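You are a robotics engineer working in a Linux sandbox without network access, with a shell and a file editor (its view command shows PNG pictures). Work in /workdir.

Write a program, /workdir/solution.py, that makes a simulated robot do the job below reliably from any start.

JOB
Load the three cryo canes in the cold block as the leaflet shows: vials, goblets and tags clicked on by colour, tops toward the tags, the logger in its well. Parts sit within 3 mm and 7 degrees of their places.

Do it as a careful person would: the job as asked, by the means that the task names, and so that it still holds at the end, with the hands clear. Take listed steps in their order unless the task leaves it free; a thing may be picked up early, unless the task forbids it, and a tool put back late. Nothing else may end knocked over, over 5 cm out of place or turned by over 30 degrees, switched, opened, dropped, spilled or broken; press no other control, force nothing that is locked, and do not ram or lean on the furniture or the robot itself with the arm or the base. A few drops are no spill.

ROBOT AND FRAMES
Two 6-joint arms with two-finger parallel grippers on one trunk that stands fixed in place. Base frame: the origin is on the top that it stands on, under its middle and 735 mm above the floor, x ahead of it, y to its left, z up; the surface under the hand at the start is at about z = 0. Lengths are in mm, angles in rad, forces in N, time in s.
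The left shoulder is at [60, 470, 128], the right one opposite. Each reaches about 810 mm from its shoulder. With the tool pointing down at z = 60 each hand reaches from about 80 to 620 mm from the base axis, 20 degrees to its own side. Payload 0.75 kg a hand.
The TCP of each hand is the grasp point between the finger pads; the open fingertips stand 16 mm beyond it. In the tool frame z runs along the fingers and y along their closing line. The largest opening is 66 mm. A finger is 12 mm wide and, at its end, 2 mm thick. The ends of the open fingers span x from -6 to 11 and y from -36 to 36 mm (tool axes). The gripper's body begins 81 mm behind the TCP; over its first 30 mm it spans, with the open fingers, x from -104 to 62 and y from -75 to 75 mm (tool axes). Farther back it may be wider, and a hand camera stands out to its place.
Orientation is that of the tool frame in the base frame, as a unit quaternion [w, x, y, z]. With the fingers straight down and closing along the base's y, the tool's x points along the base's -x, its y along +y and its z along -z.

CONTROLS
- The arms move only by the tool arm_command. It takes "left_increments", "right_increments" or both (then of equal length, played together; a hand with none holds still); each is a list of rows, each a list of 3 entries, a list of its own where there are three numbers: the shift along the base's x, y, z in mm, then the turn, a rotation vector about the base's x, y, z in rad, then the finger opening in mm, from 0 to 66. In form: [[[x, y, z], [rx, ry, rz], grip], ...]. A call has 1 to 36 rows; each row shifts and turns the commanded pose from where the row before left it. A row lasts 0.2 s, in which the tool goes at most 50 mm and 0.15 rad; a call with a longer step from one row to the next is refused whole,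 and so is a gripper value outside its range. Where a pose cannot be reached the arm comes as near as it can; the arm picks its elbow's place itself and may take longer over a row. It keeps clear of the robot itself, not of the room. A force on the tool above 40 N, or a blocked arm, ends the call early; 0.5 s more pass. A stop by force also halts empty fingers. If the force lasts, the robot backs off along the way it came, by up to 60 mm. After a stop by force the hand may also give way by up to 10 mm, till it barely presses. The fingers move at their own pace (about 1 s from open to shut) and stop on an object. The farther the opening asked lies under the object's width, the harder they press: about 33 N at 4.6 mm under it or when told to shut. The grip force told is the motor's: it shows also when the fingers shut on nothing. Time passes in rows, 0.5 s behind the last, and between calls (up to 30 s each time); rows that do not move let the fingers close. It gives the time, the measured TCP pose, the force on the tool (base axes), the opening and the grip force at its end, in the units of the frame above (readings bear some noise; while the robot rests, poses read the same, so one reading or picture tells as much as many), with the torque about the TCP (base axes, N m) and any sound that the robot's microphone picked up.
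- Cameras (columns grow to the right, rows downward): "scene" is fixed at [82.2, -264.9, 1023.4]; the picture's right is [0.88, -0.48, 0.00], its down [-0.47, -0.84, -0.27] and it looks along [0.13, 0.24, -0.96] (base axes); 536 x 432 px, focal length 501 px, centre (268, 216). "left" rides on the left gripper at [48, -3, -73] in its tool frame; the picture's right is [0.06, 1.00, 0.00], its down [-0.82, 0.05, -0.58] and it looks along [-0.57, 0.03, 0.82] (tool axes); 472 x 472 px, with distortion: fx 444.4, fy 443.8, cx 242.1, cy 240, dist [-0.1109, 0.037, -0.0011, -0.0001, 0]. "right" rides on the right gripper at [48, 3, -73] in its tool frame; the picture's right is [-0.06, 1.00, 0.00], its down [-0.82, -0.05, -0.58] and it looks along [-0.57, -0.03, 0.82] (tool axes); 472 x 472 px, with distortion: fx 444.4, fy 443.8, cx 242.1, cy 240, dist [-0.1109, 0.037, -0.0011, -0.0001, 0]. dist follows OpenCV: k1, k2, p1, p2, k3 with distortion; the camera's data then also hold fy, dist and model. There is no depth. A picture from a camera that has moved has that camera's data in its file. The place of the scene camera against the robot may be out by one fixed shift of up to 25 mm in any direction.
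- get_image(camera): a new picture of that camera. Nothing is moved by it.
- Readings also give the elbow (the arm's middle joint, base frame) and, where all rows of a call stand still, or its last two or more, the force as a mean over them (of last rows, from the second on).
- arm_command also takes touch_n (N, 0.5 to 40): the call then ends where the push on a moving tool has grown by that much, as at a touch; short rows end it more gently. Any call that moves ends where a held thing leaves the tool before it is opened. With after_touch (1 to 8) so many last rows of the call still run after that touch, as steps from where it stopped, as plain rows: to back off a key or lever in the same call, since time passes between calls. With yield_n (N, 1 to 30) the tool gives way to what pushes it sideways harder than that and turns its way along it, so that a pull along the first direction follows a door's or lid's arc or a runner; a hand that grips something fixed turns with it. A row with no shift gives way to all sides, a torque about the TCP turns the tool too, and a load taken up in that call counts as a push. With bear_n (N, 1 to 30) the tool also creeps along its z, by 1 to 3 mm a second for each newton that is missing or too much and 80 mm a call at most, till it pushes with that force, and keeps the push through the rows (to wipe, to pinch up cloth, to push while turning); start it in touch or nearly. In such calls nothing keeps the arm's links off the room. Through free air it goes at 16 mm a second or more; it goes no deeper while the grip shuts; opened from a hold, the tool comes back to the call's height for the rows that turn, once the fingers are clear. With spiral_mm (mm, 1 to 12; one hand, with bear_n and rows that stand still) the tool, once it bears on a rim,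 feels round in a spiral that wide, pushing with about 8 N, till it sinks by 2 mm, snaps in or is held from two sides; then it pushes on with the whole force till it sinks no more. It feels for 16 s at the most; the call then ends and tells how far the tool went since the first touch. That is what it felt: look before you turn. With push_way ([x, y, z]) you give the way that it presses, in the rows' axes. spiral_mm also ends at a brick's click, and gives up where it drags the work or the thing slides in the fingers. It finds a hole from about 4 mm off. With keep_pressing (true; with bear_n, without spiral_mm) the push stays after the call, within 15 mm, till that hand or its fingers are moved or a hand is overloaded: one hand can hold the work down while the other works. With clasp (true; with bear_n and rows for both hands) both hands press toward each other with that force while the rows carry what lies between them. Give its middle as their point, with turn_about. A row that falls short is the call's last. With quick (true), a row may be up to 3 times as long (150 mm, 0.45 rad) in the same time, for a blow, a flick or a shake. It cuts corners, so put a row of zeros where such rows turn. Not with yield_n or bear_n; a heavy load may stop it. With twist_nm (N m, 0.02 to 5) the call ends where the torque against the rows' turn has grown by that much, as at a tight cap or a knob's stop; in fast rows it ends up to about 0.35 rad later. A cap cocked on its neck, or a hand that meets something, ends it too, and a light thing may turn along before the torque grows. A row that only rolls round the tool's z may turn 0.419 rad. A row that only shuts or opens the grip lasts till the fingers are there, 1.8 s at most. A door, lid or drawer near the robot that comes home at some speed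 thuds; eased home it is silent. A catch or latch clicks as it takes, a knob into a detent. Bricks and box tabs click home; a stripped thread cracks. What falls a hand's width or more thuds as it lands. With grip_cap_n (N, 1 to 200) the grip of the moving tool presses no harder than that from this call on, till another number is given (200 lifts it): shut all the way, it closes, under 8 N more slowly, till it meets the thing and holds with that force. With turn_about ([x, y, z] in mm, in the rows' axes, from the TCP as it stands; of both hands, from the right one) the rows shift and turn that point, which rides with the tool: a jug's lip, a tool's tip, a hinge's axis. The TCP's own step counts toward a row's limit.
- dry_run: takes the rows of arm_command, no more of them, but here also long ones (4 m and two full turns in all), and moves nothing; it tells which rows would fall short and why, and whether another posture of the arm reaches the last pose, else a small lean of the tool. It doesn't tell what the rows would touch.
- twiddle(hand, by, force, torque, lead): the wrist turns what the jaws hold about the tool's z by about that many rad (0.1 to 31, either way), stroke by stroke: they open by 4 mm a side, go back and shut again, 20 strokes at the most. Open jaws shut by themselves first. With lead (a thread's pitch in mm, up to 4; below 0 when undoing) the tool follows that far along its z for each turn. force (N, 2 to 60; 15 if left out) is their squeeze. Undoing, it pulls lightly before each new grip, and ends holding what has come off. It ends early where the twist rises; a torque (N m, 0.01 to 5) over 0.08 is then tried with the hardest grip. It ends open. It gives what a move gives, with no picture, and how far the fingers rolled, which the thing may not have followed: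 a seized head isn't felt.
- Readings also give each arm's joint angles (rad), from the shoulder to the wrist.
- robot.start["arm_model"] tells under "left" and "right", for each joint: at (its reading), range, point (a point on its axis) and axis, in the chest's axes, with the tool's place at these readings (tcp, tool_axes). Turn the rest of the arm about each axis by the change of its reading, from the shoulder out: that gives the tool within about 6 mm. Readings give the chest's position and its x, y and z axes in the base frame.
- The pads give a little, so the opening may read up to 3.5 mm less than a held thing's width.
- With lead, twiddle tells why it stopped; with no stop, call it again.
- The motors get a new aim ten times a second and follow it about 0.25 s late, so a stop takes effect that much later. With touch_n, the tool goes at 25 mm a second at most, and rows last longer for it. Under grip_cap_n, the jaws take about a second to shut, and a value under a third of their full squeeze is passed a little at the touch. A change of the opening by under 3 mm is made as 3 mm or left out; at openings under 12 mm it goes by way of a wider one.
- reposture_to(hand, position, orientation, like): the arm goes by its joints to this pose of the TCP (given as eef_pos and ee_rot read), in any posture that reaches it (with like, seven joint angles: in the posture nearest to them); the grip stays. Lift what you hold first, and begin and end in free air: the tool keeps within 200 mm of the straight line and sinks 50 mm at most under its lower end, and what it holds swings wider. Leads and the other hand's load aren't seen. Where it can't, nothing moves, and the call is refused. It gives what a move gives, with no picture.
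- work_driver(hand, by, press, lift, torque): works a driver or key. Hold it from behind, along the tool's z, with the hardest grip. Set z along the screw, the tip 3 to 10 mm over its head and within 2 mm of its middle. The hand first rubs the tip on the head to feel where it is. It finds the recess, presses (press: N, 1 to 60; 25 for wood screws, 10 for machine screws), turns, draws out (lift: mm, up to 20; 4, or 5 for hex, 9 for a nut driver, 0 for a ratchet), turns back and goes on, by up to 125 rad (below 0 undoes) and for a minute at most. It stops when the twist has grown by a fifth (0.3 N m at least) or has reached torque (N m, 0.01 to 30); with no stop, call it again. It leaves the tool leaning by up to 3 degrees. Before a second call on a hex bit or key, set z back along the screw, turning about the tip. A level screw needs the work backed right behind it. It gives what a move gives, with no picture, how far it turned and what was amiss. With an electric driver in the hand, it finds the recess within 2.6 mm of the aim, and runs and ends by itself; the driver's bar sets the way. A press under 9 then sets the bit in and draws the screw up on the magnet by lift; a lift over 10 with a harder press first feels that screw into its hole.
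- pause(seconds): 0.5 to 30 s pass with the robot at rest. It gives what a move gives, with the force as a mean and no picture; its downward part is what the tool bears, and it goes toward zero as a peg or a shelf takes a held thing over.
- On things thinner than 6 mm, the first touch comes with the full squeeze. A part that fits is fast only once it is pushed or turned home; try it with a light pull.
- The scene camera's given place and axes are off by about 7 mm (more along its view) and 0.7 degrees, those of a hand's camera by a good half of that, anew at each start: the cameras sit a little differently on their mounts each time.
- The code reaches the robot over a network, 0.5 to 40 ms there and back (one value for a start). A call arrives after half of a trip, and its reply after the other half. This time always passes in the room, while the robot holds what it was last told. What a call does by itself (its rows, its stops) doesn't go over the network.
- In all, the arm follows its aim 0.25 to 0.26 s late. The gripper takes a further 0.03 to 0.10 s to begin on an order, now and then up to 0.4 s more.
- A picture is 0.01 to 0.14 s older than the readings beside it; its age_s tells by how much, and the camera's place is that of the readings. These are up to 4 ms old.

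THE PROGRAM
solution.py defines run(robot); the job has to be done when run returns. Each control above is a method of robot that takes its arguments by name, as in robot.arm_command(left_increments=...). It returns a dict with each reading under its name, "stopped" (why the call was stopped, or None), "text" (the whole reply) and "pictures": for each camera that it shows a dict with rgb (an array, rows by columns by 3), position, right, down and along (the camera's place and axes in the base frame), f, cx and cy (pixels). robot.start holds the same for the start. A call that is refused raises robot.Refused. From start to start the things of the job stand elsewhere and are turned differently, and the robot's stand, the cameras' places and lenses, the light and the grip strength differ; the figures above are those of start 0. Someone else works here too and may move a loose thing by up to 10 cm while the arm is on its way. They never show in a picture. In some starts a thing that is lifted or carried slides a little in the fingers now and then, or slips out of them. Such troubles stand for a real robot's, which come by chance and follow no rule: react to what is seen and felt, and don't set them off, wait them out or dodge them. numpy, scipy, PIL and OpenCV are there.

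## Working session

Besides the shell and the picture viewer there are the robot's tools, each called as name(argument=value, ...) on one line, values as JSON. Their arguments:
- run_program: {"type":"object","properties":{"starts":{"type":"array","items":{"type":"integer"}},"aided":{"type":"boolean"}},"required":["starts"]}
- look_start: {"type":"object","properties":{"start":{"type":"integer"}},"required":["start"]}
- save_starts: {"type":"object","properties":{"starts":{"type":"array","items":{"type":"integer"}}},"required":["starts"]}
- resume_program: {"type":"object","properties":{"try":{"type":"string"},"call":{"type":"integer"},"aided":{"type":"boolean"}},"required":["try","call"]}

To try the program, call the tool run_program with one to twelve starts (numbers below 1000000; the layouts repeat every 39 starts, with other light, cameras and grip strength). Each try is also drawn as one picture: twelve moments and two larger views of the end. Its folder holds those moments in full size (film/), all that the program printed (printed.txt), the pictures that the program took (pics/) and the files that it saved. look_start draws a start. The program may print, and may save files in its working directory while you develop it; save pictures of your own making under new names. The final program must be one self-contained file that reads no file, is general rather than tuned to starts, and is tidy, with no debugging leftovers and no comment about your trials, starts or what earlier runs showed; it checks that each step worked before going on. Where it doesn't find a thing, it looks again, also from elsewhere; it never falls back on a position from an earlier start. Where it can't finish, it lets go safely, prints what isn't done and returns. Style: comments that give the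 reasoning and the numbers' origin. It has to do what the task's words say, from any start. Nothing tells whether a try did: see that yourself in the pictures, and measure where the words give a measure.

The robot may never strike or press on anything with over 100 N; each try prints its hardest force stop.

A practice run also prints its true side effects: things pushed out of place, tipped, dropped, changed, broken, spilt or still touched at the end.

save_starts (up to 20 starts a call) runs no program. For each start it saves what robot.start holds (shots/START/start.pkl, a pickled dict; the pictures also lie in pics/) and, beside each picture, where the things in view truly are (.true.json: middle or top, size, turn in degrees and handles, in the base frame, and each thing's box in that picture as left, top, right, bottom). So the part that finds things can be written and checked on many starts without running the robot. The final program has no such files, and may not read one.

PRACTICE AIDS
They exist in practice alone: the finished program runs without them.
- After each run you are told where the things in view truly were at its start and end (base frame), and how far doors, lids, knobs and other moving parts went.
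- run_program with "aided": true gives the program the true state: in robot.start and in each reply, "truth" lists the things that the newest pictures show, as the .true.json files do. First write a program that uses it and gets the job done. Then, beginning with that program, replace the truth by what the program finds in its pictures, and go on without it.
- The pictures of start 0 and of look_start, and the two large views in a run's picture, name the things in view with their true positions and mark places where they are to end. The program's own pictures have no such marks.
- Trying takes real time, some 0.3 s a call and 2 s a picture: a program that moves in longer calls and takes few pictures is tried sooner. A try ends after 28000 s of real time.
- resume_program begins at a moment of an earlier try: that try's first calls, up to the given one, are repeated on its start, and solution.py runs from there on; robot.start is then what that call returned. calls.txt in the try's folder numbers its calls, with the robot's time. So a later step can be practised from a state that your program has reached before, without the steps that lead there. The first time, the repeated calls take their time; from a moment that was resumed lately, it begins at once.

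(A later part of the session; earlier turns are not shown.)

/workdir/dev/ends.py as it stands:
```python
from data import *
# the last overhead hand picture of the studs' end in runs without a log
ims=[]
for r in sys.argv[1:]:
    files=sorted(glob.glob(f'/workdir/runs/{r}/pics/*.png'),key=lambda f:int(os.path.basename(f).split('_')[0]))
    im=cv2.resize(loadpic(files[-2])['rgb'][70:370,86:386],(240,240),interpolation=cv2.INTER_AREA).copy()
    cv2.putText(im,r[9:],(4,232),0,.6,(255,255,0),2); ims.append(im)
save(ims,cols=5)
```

run_program(starts=[397,402,403,406,407,411,413,417,425,426,427,428])

```text
start 397: the program ran to its end; ended at 1025 s after 1222 calls; force stops 0; side effects: none; picture: runs/030_start397/film.png
truly, at the start (base frame, mm): red cane middle [325.0, -325.0, 22.0], turned 180.0 degrees; blue cane middle [325.0, -365.0, 22.0], turned 180.0 degrees; green cane middle [325.0, -285.0, 22.0], turned 180.0 degrees; temperature logger middle [412.0, -165.0, 31.0], turned -152.0 degrees; red vial middle [208.0, 137.0, 14.0], turned -16.0 degrees; red vial middle [288.0, 292.0, 14.0], turned 154.0 degrees; red vial middle [314.0, 135.0, 14.0], turned -90.0 degrees; red vial middle [351.0, 275.0, 14.0], turned -15.0 degrees; red vial middle [459.0, 265.0, 14.0], turned -133.0 degrees; blue vial middle [158.0, 330.0, 6.0], turned 60.0 degrees; blue vial middle [272.0, 135.0, 14.0], turned -90.0 degrees; blue vial middle [314.0, 215.0, 14.0], turned -90.0 degrees; blue vial middle [356.0, 135.0, 14.0], turned 90.0 degrees; blue vial middle [472.0, 166.0, 14.0], turned 34.0 degrees; straw goblet middle [249.0, -457.0, 14.0], turned 90.0 degrees; straw goblet middle [397.0, -415.0, 14.0], turned 180.0 degrees
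truly, at the end (base frame, mm): red cane middle [205.0, -79.0, 36.0], turned -90.0 degrees; blue cane middle [241.0, -80.0, 36.0], turned -90.0 degrees; green cane middle [277.0, -79.0, 36.0], turned -90.0 degrees; temperature logger middle [307.0, -205.0, 53.0], turned -152.0 degrees; red vial middle [205.0, -193.0, 38.0], turned -90.0 degrees; red vial middle [205.0, -140.0, 38.0], turned -90.0 degrees; red vial middle [205.0, 19.0, 38.0], turned -89.0 degrees; red vial middle [205.0, -34.0, 38.0], turned -90.0 degrees; red vial middle [205.0, -87.0, 38.0], turned -90.0 degrees; blue vial middle [241.0, -194.0, 38.0], turned -90.0 degrees; blue vial middle [241.0, 18.0, 38.0], turned -90.0 degrees; blue vial middle [241.0, -88.0, 38.0], turned -90.0 degrees; blue vial middle [241.0, -35.0, 38.0], turned -90.0 degrees; blue vial middle [241.0, -141.0, 38.0], turned -90.0 degrees; straw goblet middle [277.0, -147.0, 38.0], turned -90.0 degrees; straw goblet middle [277.0, -19.0, 38.0], turned -90.0 degrees

start 402: the program ran to its end; ended at 1285 s after 795 calls; force stops 0; side effects: none; picture: runs/030_start402/film.png
truly, at the start (base frame, mm): red cane middle [325.0, -425.0, 22.0], turned 180.0 degrees; blue cane middle [325.0, -465.0, 22.0], turned 180.0 degrees; green cane middle [325.0, -385.0, 22.0], turned 180.0 degrees; temperature logger middle [475.0, -312.0, 31.0], turned -101.0 degrees; red vial middle [194.0, 53.0, 14.0], turned -89.0 degrees; red vial middle [272.0, 115.0, 14.0], turned 90.0 degrees; red vial middle [314.0, 35.0, 14.0], turned -90.0 degrees; red vial middle [356.0, 115.0, 14.0], turned -90.0 degrees; red vial middle [404.0, 210.0, 12.0], turned 86.0 degrees; blue vial middle [231.0, 173.0, 14.0],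 turned 20.0 degrees; blue vial middle [272.0, 17.0, 14.0], turned -83.0 degrees; blue vial middle [319.0, 198.0, 14.0], turned -50.0 degrees; blue vial middle [356.0, 35.0, 14.0], turned 90.0 degrees; blue vial middle [447.0, 29.0, 14.0], turned 90.0 degrees; straw goblet middle [245.0, -616.0, 6.0], turned 37.0 degrees; straw goblet middle [424.0, -543.0, 14.0], turned -156.0 degrees
truly, at the end (base frame, mm): red cane middle [205.0, -181.0, 36.0], turned -90.0 degrees; blue cane middle [240.0, -181.0, 36.0], turned -90.0 degrees; green cane middle [276.0, -180.0, 36.0], turned -90.0 degrees; temperature logger middle [307.0, -305.0, 53.0], turned -161.0 degrees; red vial middle [205.0, -83.0, 38.0], turned -90.0 degrees; red vial middle [205.0, -189.0, 38.0], turned -90.0 degrees; red vial middle [205.0, -136.0, 38.0], turned -90.0 degrees; red vial middle [205.0, -242.0, 38.0], turned -90.0 degrees; red vial middle [205.0, -295.0, 38.0], turned -90.0 degrees; blue vial middle [240.0, -242.0, 38.0], turned -90.0 degrees; blue vial middle [240.0, -136.0, 38.0], turned -90.0 degrees; blue vial middle [240.0, -295.0, 38.0], turned -90.0 degrees; blue vial middle [240.0, -83.0, 38.0], turned -90.0 degrees; blue vial middle [240.0, -189.0, 38.0], turned -90.0 degrees; straw goblet middle [276.0, -248.0, 38.0], turned -90.0 degrees; straw goblet middle [276.0, -120.0, 38.0], turned -90.0 degrees

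start 403: the program ran to its end; ended at 980 s after 931 calls; force stops 0; side effects: none; picture: runs/030_start403/film.png
truly, at the start (base frame, mm): red cane middle [325.0, -325.0, 22.0], turned 180.0 degrees; blue cane middle [325.0, -365.0, 22.0], turned 180.0 degrees; green cane middle [325.0, -285.0, 22.0], turned 180.0 degrees; temperature logger middle [412.0, -155.0, 31.0], turned 172.0 degrees; red vial middle [230.0, 135.0, 14.0], turned -90.0 degrees; red vial middle [243.0, 317.0, 11.0], turned -118.0 degrees; red vial middle [314.0, 135.0, 14.0], turned -90.0 degrees; red vial middle [340.0, 309.0, 12.0], turned 106.0 degrees; red vial middle [469.0, 260.0, 14.0], turned -21.0 degrees; blue vial middle [230.0, 215.0, 14.0], turned -90.0 degrees; blue vial middle [272.0, 135.0, 14.0], turned -90.0 degrees; blue vial middle [305.0, 305.0, 13.0], turned 89.0 degrees; blue vial middle [378.0, 178.0, 14.0], turned 154.0 degrees; blue vial middle [471.0, 172.0, 14.0], turned -148.0 degrees; straw goblet middle [397.0, -415.0, 14.0], turned 180.0 degrees; red tag middle [381.0, -3.0, 15.0], turned 75.0 degrees
truly, at the end (base frame, mm): red cane middle [205.0, -80.0, 36.0], turned -90.0 degrees; blue cane middle [241.0, -79.0, 36.0], turned -90.0 degrees; green cane middle [277.0, -79.0, 36.0], turned -90.0 degrees; temperature logger middle [308.0, -205.0, 53.0], turned 167.0 degrees; red vial middle [205.0, 18.0, 38.0], turned -90.0 degrees; red vial middle [205.0, -194.0, 38.0], turned -90.0 degrees; red vial middle [205.0, -35.0, 38.0], turned -90.0 degrees; red vial middle [205.0, -141.0, 38.0], turned -91.0 degrees; red vial middle [205.0, -88.0, 38.0], turned -90.0 degrees; blue vial middle [241.0, -34.0, 38.0], turned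 -90.0 degrees; blue vial middle [240.0, 19.0, 38.0], turned -90.0 degrees; blue vial middle [241.0, -87.0, 38.0], turned -90.0 degrees; blue vial middle [241.0, -140.0, 38.0], turned -90.0 degrees; blue vial middle [241.0, -193.0, 38.0], turned -90.0 degrees; straw goblet middle [277.0, -147.0, 38.0], turned -90.0 degrees; straw goblet middle [277.0, -19.0, 38.0], turned -90.0 degrees

start 406: the program ran to its end; ended at 909 s after 965 calls; force stops 0; side effects: none; picture: runs/030_start406/film.png
truly, at the start (base frame, mm): red cane middle [325.0, -175.0, 22.0], turned 180.0 degrees; blue cane middle [325.0, -215.0, 22.0], turned 180.0 degrees; green cane middle [325.0, -135.0, 22.0], turned 180.0 degrees; temperature logger middle [428.0, 25.0, 31.0], turned -145.0 degrees; red vial middle [224.0, 314.0, 14.0], turned 179.0 degrees; red vial middle [292.0, 505.0, 6.0], turned -19.0 degrees; red vial middle [314.0, 285.0, 14.0], turned -90.0 degrees; red vial middle [409.0, 440.0, 14.0], turned -41.0 degrees; red vial middle [464.0, 344.0, 14.0], turned -32.0 degrees; blue vial middle [196.0, 407.0, 14.0], turned -167.0 degrees; blue vial middle [272.0, 285.0, 14.0], turned -90.0 degrees; blue vial middle [340.0, 463.0, 6.0], turned 178.0 degrees; blue vial middle [356.0, 285.0, 14.0], turned 90.0 degrees; blue vial middle [438.0, 274.0, 14.0], turned 33.0 degrees; straw goblet middle [255.0, -243.0, 14.0], turned 2.0 degrees; straw goblet middle [413.0, -308.0, 14.0], turned -78.0 degrees
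truly, at the end (base frame, mm): red cane middle [205.0, 71.0, 36.0], turned -90.0 degrees; blue cane middle [241.0, 71.0, 36.0], turned -90.0 degrees; green cane middle [278.0, 70.0, 36.0], turned -90.0 degrees; temperature logger middle [307.0, -54.0, 53.0], turned -145.0 degrees; red vial middle [205.0, -43.0, 38.0], turned -90.0 degrees; red vial middle [205.0, 63.0, 38.0], turned -90.0 degrees; red vial middle [205.0, 169.0, 38.0], turned -90.0 degrees; red vial middle [205.0, 116.0, 38.0], turned -90.0 degrees; red vial middle [205.0, 10.0, 38.0], turned -91.0 degrees; blue vial middle [241.0, 10.0, 38.0], turned -90.0 degrees; blue vial middle [241.0, 169.0, 38.0], turned -90.0 degrees; blue vial middle [241.0, -43.0, 38.0], turned -90.0 degrees; blue vial middle [241.0, 116.0, 38.0], turned -90.0 degrees; blue vial middle [241.0, 63.0, 38.0], turned -90.0 degrees; straw goblet middle [278.0, 130.0, 38.0], turned -90.0 degrees; straw goblet middle [278.0, 2.0, 38.0], turned -90.0 degrees
green tag: it is no longer where it was

start 407: the program ran to its end; ended at 881 s after 618 calls; force stops 0; side effects: none; picture: runs/030_start407/film.png
truly, at the start (base frame, mm): red cane middle [325.0, -175.0, 22.0], turned 180.0 degrees; blue cane middle [325.0, -215.0, 22.0], turned 180.0 degrees; green cane middle [325.0, -135.0, 22.0], turned 180.0 degrees; temperature logger middle [438.0, -48.0, 31.0], turned 108.0 degrees; red vial middle [230.0, 285.0, 14.0], turned -90.0 degrees; red vial middle [272.0, 365.0, 14.0], turned 90.0 degrees; red vial middle [314.0, 285.0, 14.0], turned -90.0 degrees; red vial middle [331.0, 446.0, 14.0], turned -68.0 degrees; red vial middle [443.0, 368.0, 14.0], turned 90.0 degrees; blue vial middle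 [175.0, 326.0, 14.0], turned -128.0 degrees; blue vial middle [272.0, 285.0, 14.0], turned -90.0 degrees; blue vial middle [314.0, 365.0, 14.0], turned -90.0 degrees; blue vial middle [356.0, 285.0, 14.0], turned 90.0 degrees; blue vial middle [471.0, 301.0, 14.0], turned 179.0 degrees; straw goblet middle [299.0, -321.0, 6.0], turned 3.0 degrees; straw goblet middle [459.0, -305.0, 14.0], turned -30.0 degrees
truly, at the end (base frame, mm): red cane middle [205.0, 71.0, 36.0], turned -90.0 degrees; blue cane middle [241.0, 70.0, 36.0], turned -90.0 degrees; green cane middle [277.0, 71.0, 36.0], turned -90.0 degrees; temperature logger middle [308.0, -55.0, 53.0], turned 7.0 degrees; red vial middle [205.0, 169.0, 38.0], turned -90.0 degrees; red vial middle [205.0, 63.0, 38.0], turned -90.0 degrees; red vial middle [205.0, 116.0, 38.0], turned -90.0 degrees; red vial middle [204.0, -43.0, 38.0], turned -90.0 degrees; red vial middle [205.0, 10.0, 38.0], turned -90.0 degrees; blue vial middle [241.0, 62.0, 38.0], turned -90.0 degrees; blue vial middle [241.0, 168.0, 38.0], turned -90.0 degrees; blue vial middle [241.0, 9.0, 38.0], turned -90.0 degrees; blue vial middle [241.0, 115.0, 38.0], turned -90.0 degrees; blue vial middle [241.0, -44.0, 38.0], turned -90.0 degrees; straw goblet middle [277.0, 3.0, 38.0], turned -90.0 degrees; straw goblet middle [277.0, 131.0, 38.0], turned -90.0 degrees
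red tag: it is no longer where it was

start 411: the program ran to its end; ended at 1097 s after 4254 calls; force stops 0; side effects: none; picture: runs/030_start411/film.png
truly, at the start (base frame, mm): red cane middle [325.0, -175.0, 22.0], turned 180.0 degrees; blue cane middle [325.0, -215.0, 22.0], turned 180.0 degrees; green cane middle [325.0, -135.0, 22.0], turned 180.0 degrees; temperature logger middle [414.0, -65.0, 31.0], turned 177.0 degrees; red vial middle [224.0, 255.0, 14.0], turned -14.0 degrees; red vial middle [272.0, 455.0, 13.0], turned -82.0 degrees; red vial middle [314.0, 285.0, 14.0], turned -90.0 degrees; red vial middle [356.0, 365.0, 14.0], turned -90.0 degrees; red vial middle [467.0, 378.0, 14.0], turned 52.0 degrees; blue vial middle [189.0, 429.0, 14.0], turned 93.0 degrees; blue vial middle [272.0, 285.0, 14.0], turned -90.0 degrees; blue vial middle [358.0, 524.0, 6.0], turned 166.0 degrees; blue vial middle [356.0, 285.0, 14.0], turned 90.0 degrees; blue vial middle [417.0, 261.0, 14.0], turned -104.0 degrees; straw goblet middle [409.0, -315.0, 14.0], turned 65.0 degrees; red tag middle [373.0, 139.0, 15.0], turned -78.0 degrees
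truly, at the end (base frame, mm): red cane middle [205.0, 70.0, 36.0], turned -90.0 degrees; blue cane middle [241.0, 71.0, 36.0], turned -90.0 degrees; green cane middle [277.0, 70.0, 36.0], turned -90.0 degrees; temperature logger middle [307.0, -55.0, 53.0], turned 179.0 degrees; red vial middle [206.0, -44.0, 38.0], turned -90.0 degrees; red vial middle [205.0, 9.0, 38.0], turned -90.0 degrees; red vial middle [205.0, 168.0, 38.0], turned -90.0 degrees; red vial middle [205.0, 115.0, 38.0], turned -90.0 degrees; red vial middle [205.0, 62.0, 38.0], turned -90.0 degrees; blue vial middle [241.0, 10.0, 38.0], turned -90.0 degrees; blue vial middle [241.0, 169.0, 38.0], turned -90.0 degrees; blue vial middle [241.0, -43.0, 38.0], turned -90.0 degrees; blue vial middle [241.0, 116.0, 38.0], turned -90.0 degrees; blue vial middle [241.0, 63.0, 38.0], turned -90.0 degrees; straw goblet middle [277.0, 2.0, 38.0], turned -90.0 degrees; straw goblet middle [277.0, 130.0, 38.0], turned -90.0 degrees

start 413: the program ran to its end; ended at 880 s after 659 calls; force stops 0; side effects: none; picture: runs/030_start413/film.png
truly, at the start (base frame, mm): red cane middle [325.0, -275.0, 22.0], turned 180.0 degrees; blue cane middle [325.0, -315.0, 22.0], turned 180.0 degrees; green cane middle [325.0, -235.0, 22.0], turned 180.0 degrees; temperature logger middle [356.0, -177.0, 31.0], turned -142.0 degrees; red vial middle [218.0, 177.0, 14.0], turned -135.0 degrees; red vial middle [258.0, 326.0, 14.0], turned -60.0 degrees; red vial middle [314.0, 185.0, 14.0], turned -90.0 degrees; red vial middle [336.0, 327.0, 14.0], turned -47.0 degrees; red vial middle [487.0, 264.0, 13.0], turned -17.0 degrees; blue vial middle [230.0, 265.0, 14.0], turned -90.0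 degrees; blue vial middle [272.0, 185.0, 14.0], turned -90.0 degrees; blue vial middle [314.0, 265.0, 14.0], turned -90.0 degrees; blue vial middle [373.0, 233.0, 14.0], turned 68.0 degrees; blue vial middle [467.0, 196.0, 14.0], turned -59.0 degrees; straw goblet middle [257.0, -365.0, 14.0], turned -180.0 degrees; straw goblet middle [471.0, -400.0, 14.0], turned -138.0 degrees
truly, at the end (base frame, mm): red cane middle [205.0, -30.0, 36.0], turned -90.0 degrees; blue cane middle [241.0, -31.0, 36.0], turned -90.0 degrees; green cane middle [277.0, -30.0, 36.0], turned -90.0 degrees; temperature logger middle [307.0, -156.0, 53.0], turned -122.0 degrees; red vial middle [205.0, -144.0, 38.0], turned -90.0 degrees; red vial middle [205.0, 15.0, 38.0], turned -90.0 degrees; red vial middle [205.0, 68.0, 38.0], turned -90.0 degrees; red vial middle [205.0, -38.0, 38.0], turned -90.0 degrees; red vial middle [205.0, -91.0, 38.0], turned -90.0 degrees; blue vial middle [241.0, 14.0, 38.0], turned -90.0 degrees; blue vial middle [241.0, 67.0, 38.0], turned -90.0 degrees; blue vial middle [241.0, -39.0, 38.0], turned -90.0 degrees; blue vial middle [241.0, -92.0, 38.0], turned -90.0 degrees; blue vial middle [240.0, -145.0, 38.0], turned -90.0 degrees; straw goblet middle [277.0, 30.0, 38.0], turned -90.0 degrees; straw goblet middle [276.0, -98.0, 38.0], turned -90.0 degrees

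start 417: the program ran to its end; ended at 1233 s after 845 calls; force stops 0; side effects: none; picture: runs/030_start417/film.png
truly, at the start (base frame, mm): red cane middle [325.0, -425.0, 22.0], turned 180.0 degrees; blue cane middle [325.0, -465.0, 22.0], turned 180.0 degrees; green cane middle [325.0, -385.0, 22.0], turned 180.0 degrees; temperature logger middle [387.0, -319.0, 31.0], turned 76.0 degrees; red vial middle [230.0, 35.0, 14.0], turned -90.0 degrees; red vial middle [274.0, 197.0, 14.0], turned 61.0 degrees; red vial middle [314.0, 35.0, 14.0], turned -90.0 degrees; red vial middle [372.0, 150.0, 14.0], turned -72.0 degrees; red vial middle [429.0, 150.0, 14.0], turned -2.0 degrees; blue vial middle [152.0, 146.0, 11.0], turned 150.0 degrees; blue vial middle [272.0, 35.0, 14.0], turned -90.0 degrees; blue vial middle [314.0, 115.0, 14.0], turned -90.0 degrees; blue vial middle [356.0, 35.0, 14.0], turned 90.0 degrees; blue vial middle [438.0, 60.0, 14.0], turned -15.0 degrees; straw goblet middle [218.0, -545.0, 14.0], turned 49.0 degrees; straw goblet middle [425.0, -537.0, 14.0], turned 166.0 degrees
truly, at the end (base frame, mm): red cane middle [205.0, -181.0, 36.0], turned -90.0 degrees; blue cane middle [242.0, -181.0, 36.0], turned -90.0 degrees; green cane middle [278.0, -181.0, 36.0], turned -90.0 degrees; temperature logger middle [308.0, -306.0, 53.0], turned 96.0 degrees; red vial middle [206.0, -83.0, 38.0], turned -90.0 degrees; red vial middle [205.0, -242.0, 38.0], turned -90.0 degrees; red vial middle [205.0, -136.0, 38.0], turned -90.0 degrees; red vial middle [205.0, -189.0, 38.0], turned -90.0 degrees; red vial middle [205.0, -295.0, 38.0], turned -90.0 degrees; blue vial middle [242.0, -189.0, 38.0], turned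 -90.0 degrees; blue vial middle [242.0, -83.0, 38.0], turned -90.0 degrees; blue vial middle [241.0, -242.0, 38.0], turned -90.0 degrees; blue vial middle [242.0, -136.0, 38.0], turned -90.0 degrees; blue vial middle [241.0, -295.0, 38.0], turned -90.0 degrees; straw goblet middle [278.0, -121.0, 38.0], turned -91.0 degrees; straw goblet middle [278.0, -249.0, 38.0], turned -90.0 degrees
blue vial no. 3: it has slid in the fingers

start 425: the program ran to its end; ended at 782 s after 744 calls; force stops 0; side effects: none; picture: runs/030_start425/film.png
truly, at the start (base frame, mm): red cane middle [325.0, -225.0, 22.0], turned 180.0 degrees; blue cane middle [325.0, -265.0, 22.0], turned 180.0 degrees; green cane middle [325.0, -185.0, 22.0], turned 180.0 degrees; temperature logger middle [352.0, -111.0, 31.0], turned -56.0 degrees; red vial middle [180.0, 275.0, 14.0], turned 63.0 degrees; red vial middle [255.0, 390.0, 14.0], turned -114.0 degrees; red vial middle [314.0, 235.0, 14.0], turned -90.0 degrees; red vial middle [356.0, 315.0, 14.0], turned -90.0 degrees; red vial middle [425.0, 333.0, 14.0], turned 45.0 degrees; blue vial middle [208.0, 391.0, 14.0], turned 111.0 degrees; blue vial middle [272.0, 235.0, 14.0], turned -90.0 degrees; blue vial middle [309.0, 386.0, 14.0], turned 123.0 degrees; blue vial middle [356.0, 235.0, 14.0], turned 90.0 degrees; blue vial middle [398.0, 235.0, 14.0], turned -90.0 degrees; straw goblet middle [280.0, -405.0, 11.0], turned -119.0 degrees; straw goblet middle [397.0, -315.0, 14.0], turned 180.0 degrees
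truly, at the end (base frame, mm): red cane middle [204.0, 21.0, 36.0], turned -90.0 degrees; blue cane middle [241.0, 19.0, 36.0], turned -90.0 degrees; green cane middle [277.0, 19.0, 36.0], turned -90.0 degrees; temperature logger middle [307.0, -105.0, 53.0], turned -56.0 degrees; red vial middle [204.0, 119.0, 38.0], turned -90.0 degrees; red vial middle [204.0, -40.0, 38.0], turned -90.0 degrees; red vial middle [204.0, 66.0, 38.0], turned -90.0 degrees; red vial middle [204.0, 13.0, 38.0], turned -90.0 degrees; red vial middle [204.0, -93.0, 38.0], turned -90.0 degrees; blue vial middle [241.0, -95.0, 38.0], turned -90.0 degrees; blue vial middle [241.0, 117.0, 38.0], turned -90.0 degrees; blue vial middle [241.0, -42.0, 38.0], turned -90.0 degrees; blue vial middle [241.0, 64.0, 38.0], turned -90.0 degrees; blue vial middle [241.0, 11.0, 38.0], turned -90.0 degrees; straw goblet middle [277.0, -49.0, 38.0], turned -90.0 degrees; straw goblet middle [277.0, 79.0, 38.0], turned -90.0 degrees

start 426: the program ran to its end; ended at 874 s after 662 calls; force stops 0; side effects: none; picture: runs/030_start426/film.png
truly, at the start (base frame, mm): red cane middle [325.0, -225.0, 22.0], turned 180.0 degrees; blue cane middle [325.0, -265.0, 22.0], turned 180.0 degrees; green cane middle [325.0, -185.0, 22.0], turned 180.0 degrees; temperature logger middle [396.0, -50.0, 31.0], turned -57.0 degrees; red vial middle [230.0, 235.0, 14.0], turned -90.0 degrees; red vial middle [272.0, 315.0, 14.0], turned 90.0 degrees; red vial middle [314.0, 235.0, 14.0], turned -90.0 degrees; red vial middle [356.0, 315.0, 14.0], turned -90.0 degrees; red vial middle [517.0, 305.0, 6.0], turned -141.0 degrees; blue vial middle [220.0, 360.0, 14.0], turned 159.0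 degrees; blue vial middle [272.0, 235.0, 14.0], turned -90.0 degrees; blue vial middle [295.0, 368.0, 14.0], turned -163.0 degrees; blue vial middle [356.0, 235.0, 14.0], turned 90.0 degrees; blue vial middle [447.0, 250.0, 14.0], turned 151.0 degrees; straw goblet middle [173.0, -339.0, 14.0], turned 159.0 degrees; straw goblet middle [416.0, -315.0, 14.0], turned 0.0 degrees
truly, at the end (base frame, mm): red cane middle [205.0, 20.0, 36.0], turned -90.0 degrees; blue cane middle [241.0, 20.0, 36.0], turned -90.0 degrees; green cane middle [277.0, 20.0, 36.0], turned -90.0 degrees; temperature logger middle [307.0, -106.0, 53.0], turned -58.0 degrees; red vial middle [205.0, 118.0, 38.0], turned -90.0 degrees; red vial middle [205.0, 12.0, 38.0], turned -90.0 degrees; red vial middle [205.0, 65.0, 38.0], turned -90.0 degrees; red vial middle [205.0, -41.0, 38.0], turned -90.0 degrees; red vial middle [205.0, -94.0, 38.0], turned -90.0 degrees; blue vial middle [241.0, -41.0, 38.0], turned -90.0 degrees; blue vial middle [241.0, 118.0, 38.0], turned -90.0 degrees; blue vial middle [241.0, 12.0, 38.0], turned -90.0 degrees; blue vial middle [241.0, 65.0, 38.0], turned -90.0 degrees; blue vial middle [241.0, -94.0, 38.0], turned -90.0 degrees; straw goblet middle [277.0, -48.0, 38.0], turned -90.0 degrees; straw goblet middle [277.0, 80.0, 38.0], turned -90.0 degrees

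start 427: the program ran to its end; ended at 868 s after 688 calls; force stops 0; side effects: none; picture: runs/030_start427/film.png
truly, at the start (base frame, mm): red cane middle [325.0, -225.0, 22.0], turned 180.0 degrees; blue cane middle [325.0, -265.0, 22.0], turned 180.0 degrees; green cane middle [325.0, -185.0, 22.0], turned 180.0 degrees; temperature logger middle [369.0, -128.0, 31.0], turned -93.0 degrees; red vial middle [186.0, 277.0, 14.0], turned -101.0 degrees; red vial middle [245.0, 348.0, 14.0], turned -66.0 degrees; red vial middle [314.0, 235.0, 14.0], turned -90.0 degrees; red vial middle [352.0, 396.0, 14.0], turned 137.0 degrees; red vial middle [456.0, 334.0, 14.0], turned -14.0 degrees; blue vial middle [188.0, 362.0, 14.0], turned 55.0 degrees; blue vial middle [272.0, 235.0, 14.0], turned -90.0 degrees; blue vial middle [291.0, 329.0, 14.0], turned -101.0 degrees; blue vial middle [356.0, 235.0, 14.0], turned 90.0 degrees; blue vial middle [398.0, 235.0, 14.0], turned -90.0 degrees; straw goblet middle [257.0, -315.0, 14.0], turned 180.0 degrees; straw goblet middle [388.0, -357.0, 14.0], turned 25.0 degrees
truly, at the end (base frame, mm): red cane middle [206.0, 20.0, 36.0], turned -90.0 degrees; blue cane middle [241.0, 19.0, 36.0], turned -90.0 degrees; green cane middle [278.0, 19.0, 36.0], turned -90.0 degrees; temperature logger middle [308.0, -104.0, 53.0], turned -70.0 degrees; red vial middle [206.0, 65.0, 38.0], turned -90.0 degrees; red vial middle [206.0, 12.0, 38.0], turned -90.0 degrees; red vial middle [206.0, 118.0, 38.0], turned -90.0 degrees; red vial middle [205.0, -94.0, 38.0], turned -90.0 degrees; red vial middle [205.0, -41.0, 38.0], turned -90.0 degrees; blue vial middle [241.0, -42.0, 38.0], turned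 -90.0 degrees; blue vial middle [241.0, 117.0, 38.0], turned -90.0 degrees; blue vial middle [241.0, -95.0, 38.0], turned -90.0 degrees; blue vial middle [241.0, 64.0, 38.0], turned -90.0 degrees; blue vial middle [241.0, 11.0, 38.0], turned -90.0 degrees; straw goblet middle [278.0, -49.0, 38.0], turned -90.0 degrees; straw goblet middle [278.0, 79.0, 38.0], turned -90.0 degrees

start 428: the program ran to its end; ended at 816 s after 869 calls; force stops 0; side effects: none; picture: runs/030_start428/film.png
truly, at the start (base frame, mm): red cane middle [325.0, -225.0, 22.0], turned 180.0 degrees; blue cane middle [325.0, -265.0, 22.0], turned 180.0 degrees; green cane middle [325.0, -185.0, 22.0], turned 180.0 degrees; temperature logger middle [372.0, -3.0, 31.0], turned -83.0 degrees; red vial middle [188.0, 217.0, 14.0], turned 91.0 degrees; red vial middle [284.0, 415.0, 6.0], turned 5.0 degrees; red vial middle [314.0, 235.0, 14.0], turned -90.0 degrees; red vial middle [374.0, 376.0, 14.0], turned -144.0 degrees; red vial middle [460.0, 304.0, 14.0], turned 35.0 degrees; blue vial middle [200.0, 366.0, 14.0], turned 43.0 degrees; blue vial middle [272.0, 235.0, 14.0], turned -90.0 degrees; blue vial middle [314.0, 315.0, 14.0], turned -90.0 degrees; blue vial middle [356.0, 235.0, 14.0], turned 90.0 degrees; blue vial middle [461.0, 224.0, 14.0], turned 67.0 degrees; straw goblet middle [257.0, -315.0, 14.0], turned 180.0 degrees; straw goblet middle [397.0, -315.0, 14.0], turned 180.0 degrees
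truly, at the end (base frame, mm): red cane middle [205.0, 19.0, 36.0], turned -90.0 degrees; blue cane middle [241.0, 20.0, 36.0], turned -90.0 degrees; green cane middle [277.0, 19.0, 36.0], turned -90.0 degrees; temperature logger middle [308.0, -106.0, 53.0], turned 157.0 degrees; red vial middle [206.0, 117.0, 38.0], turned -90.0 degrees; red vial middle [205.0, -95.0, 38.0], turned -90.0 degrees; red vial middle [205.0, 64.0, 38.0], turned -91.0 degrees; red vial middle [205.0, -42.0, 38.0], turned -90.0 degrees; red vial middle [205.0, 11.0, 38.0], turned -90.0 degrees; blue vial middle [241.0, -94.0, 38.0], turned -90.0 degrees; blue vial middle [241.0, 118.0, 38.0], turned -90.0 degrees; blue vial middle [241.0, 12.0, 38.0], turned -90.0 degrees; blue vial middle [241.0, 65.0, 38.0], turned -90.0 degrees; blue vial middle [241.0, -41.0, 38.0], turned -90.0 degrees; straw goblet middle [277.0, -49.0, 38.0], turned -90.0 degrees; straw goblet middle [277.0, 79.0, 38.0], turned -90.0 degrees
```

```bash
cd /workdir/dev; export OMP_NUM_THREADS=1 OPENBLAS_NUM_THREADS=1; python ends.py $(ls ../runs | grep ^030); cd ..; md5sum solution.py runs/030_start397/solution.py; cat runs/030_*/printed.txt
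```

```text
de50d76b5e98918474085c42a2d2ddc0  solution.py
de50d76b5e98918474085c42a2d2ddc0  runs/030_start397/solution.py
green tag: it is no longer where it was
red tag: it is no longer where it was
blue vial no. 3: it has slid in the fingers
```

View /workdir/v/a.png

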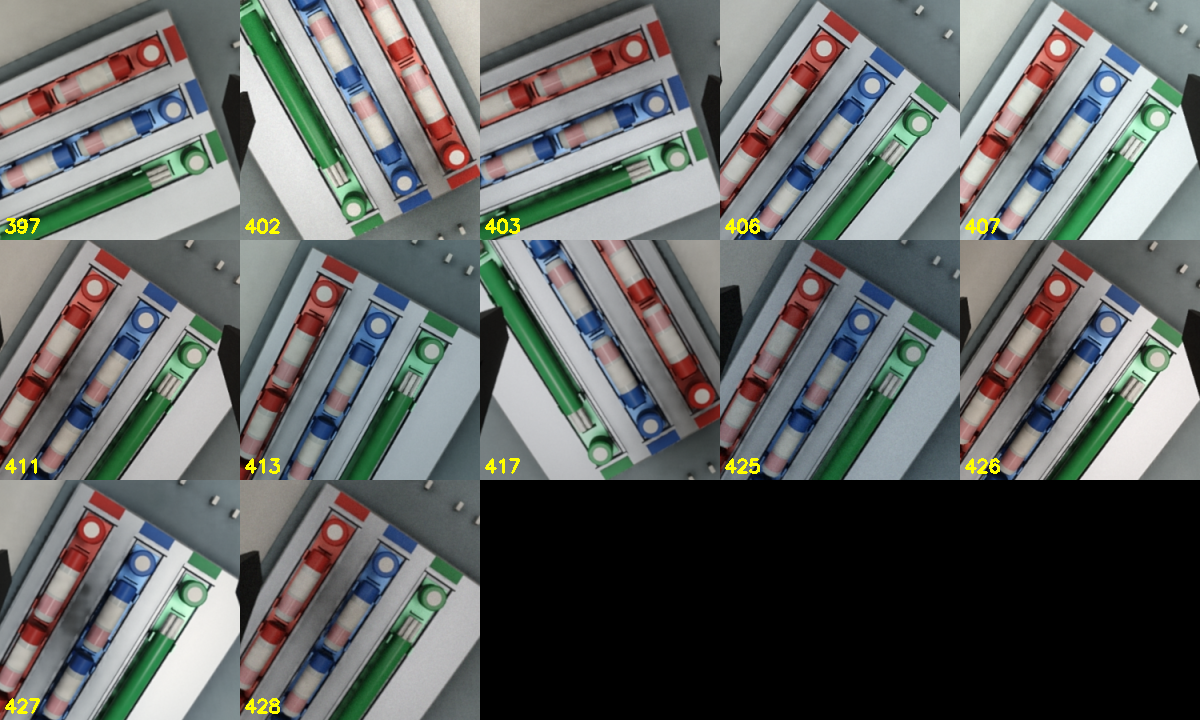

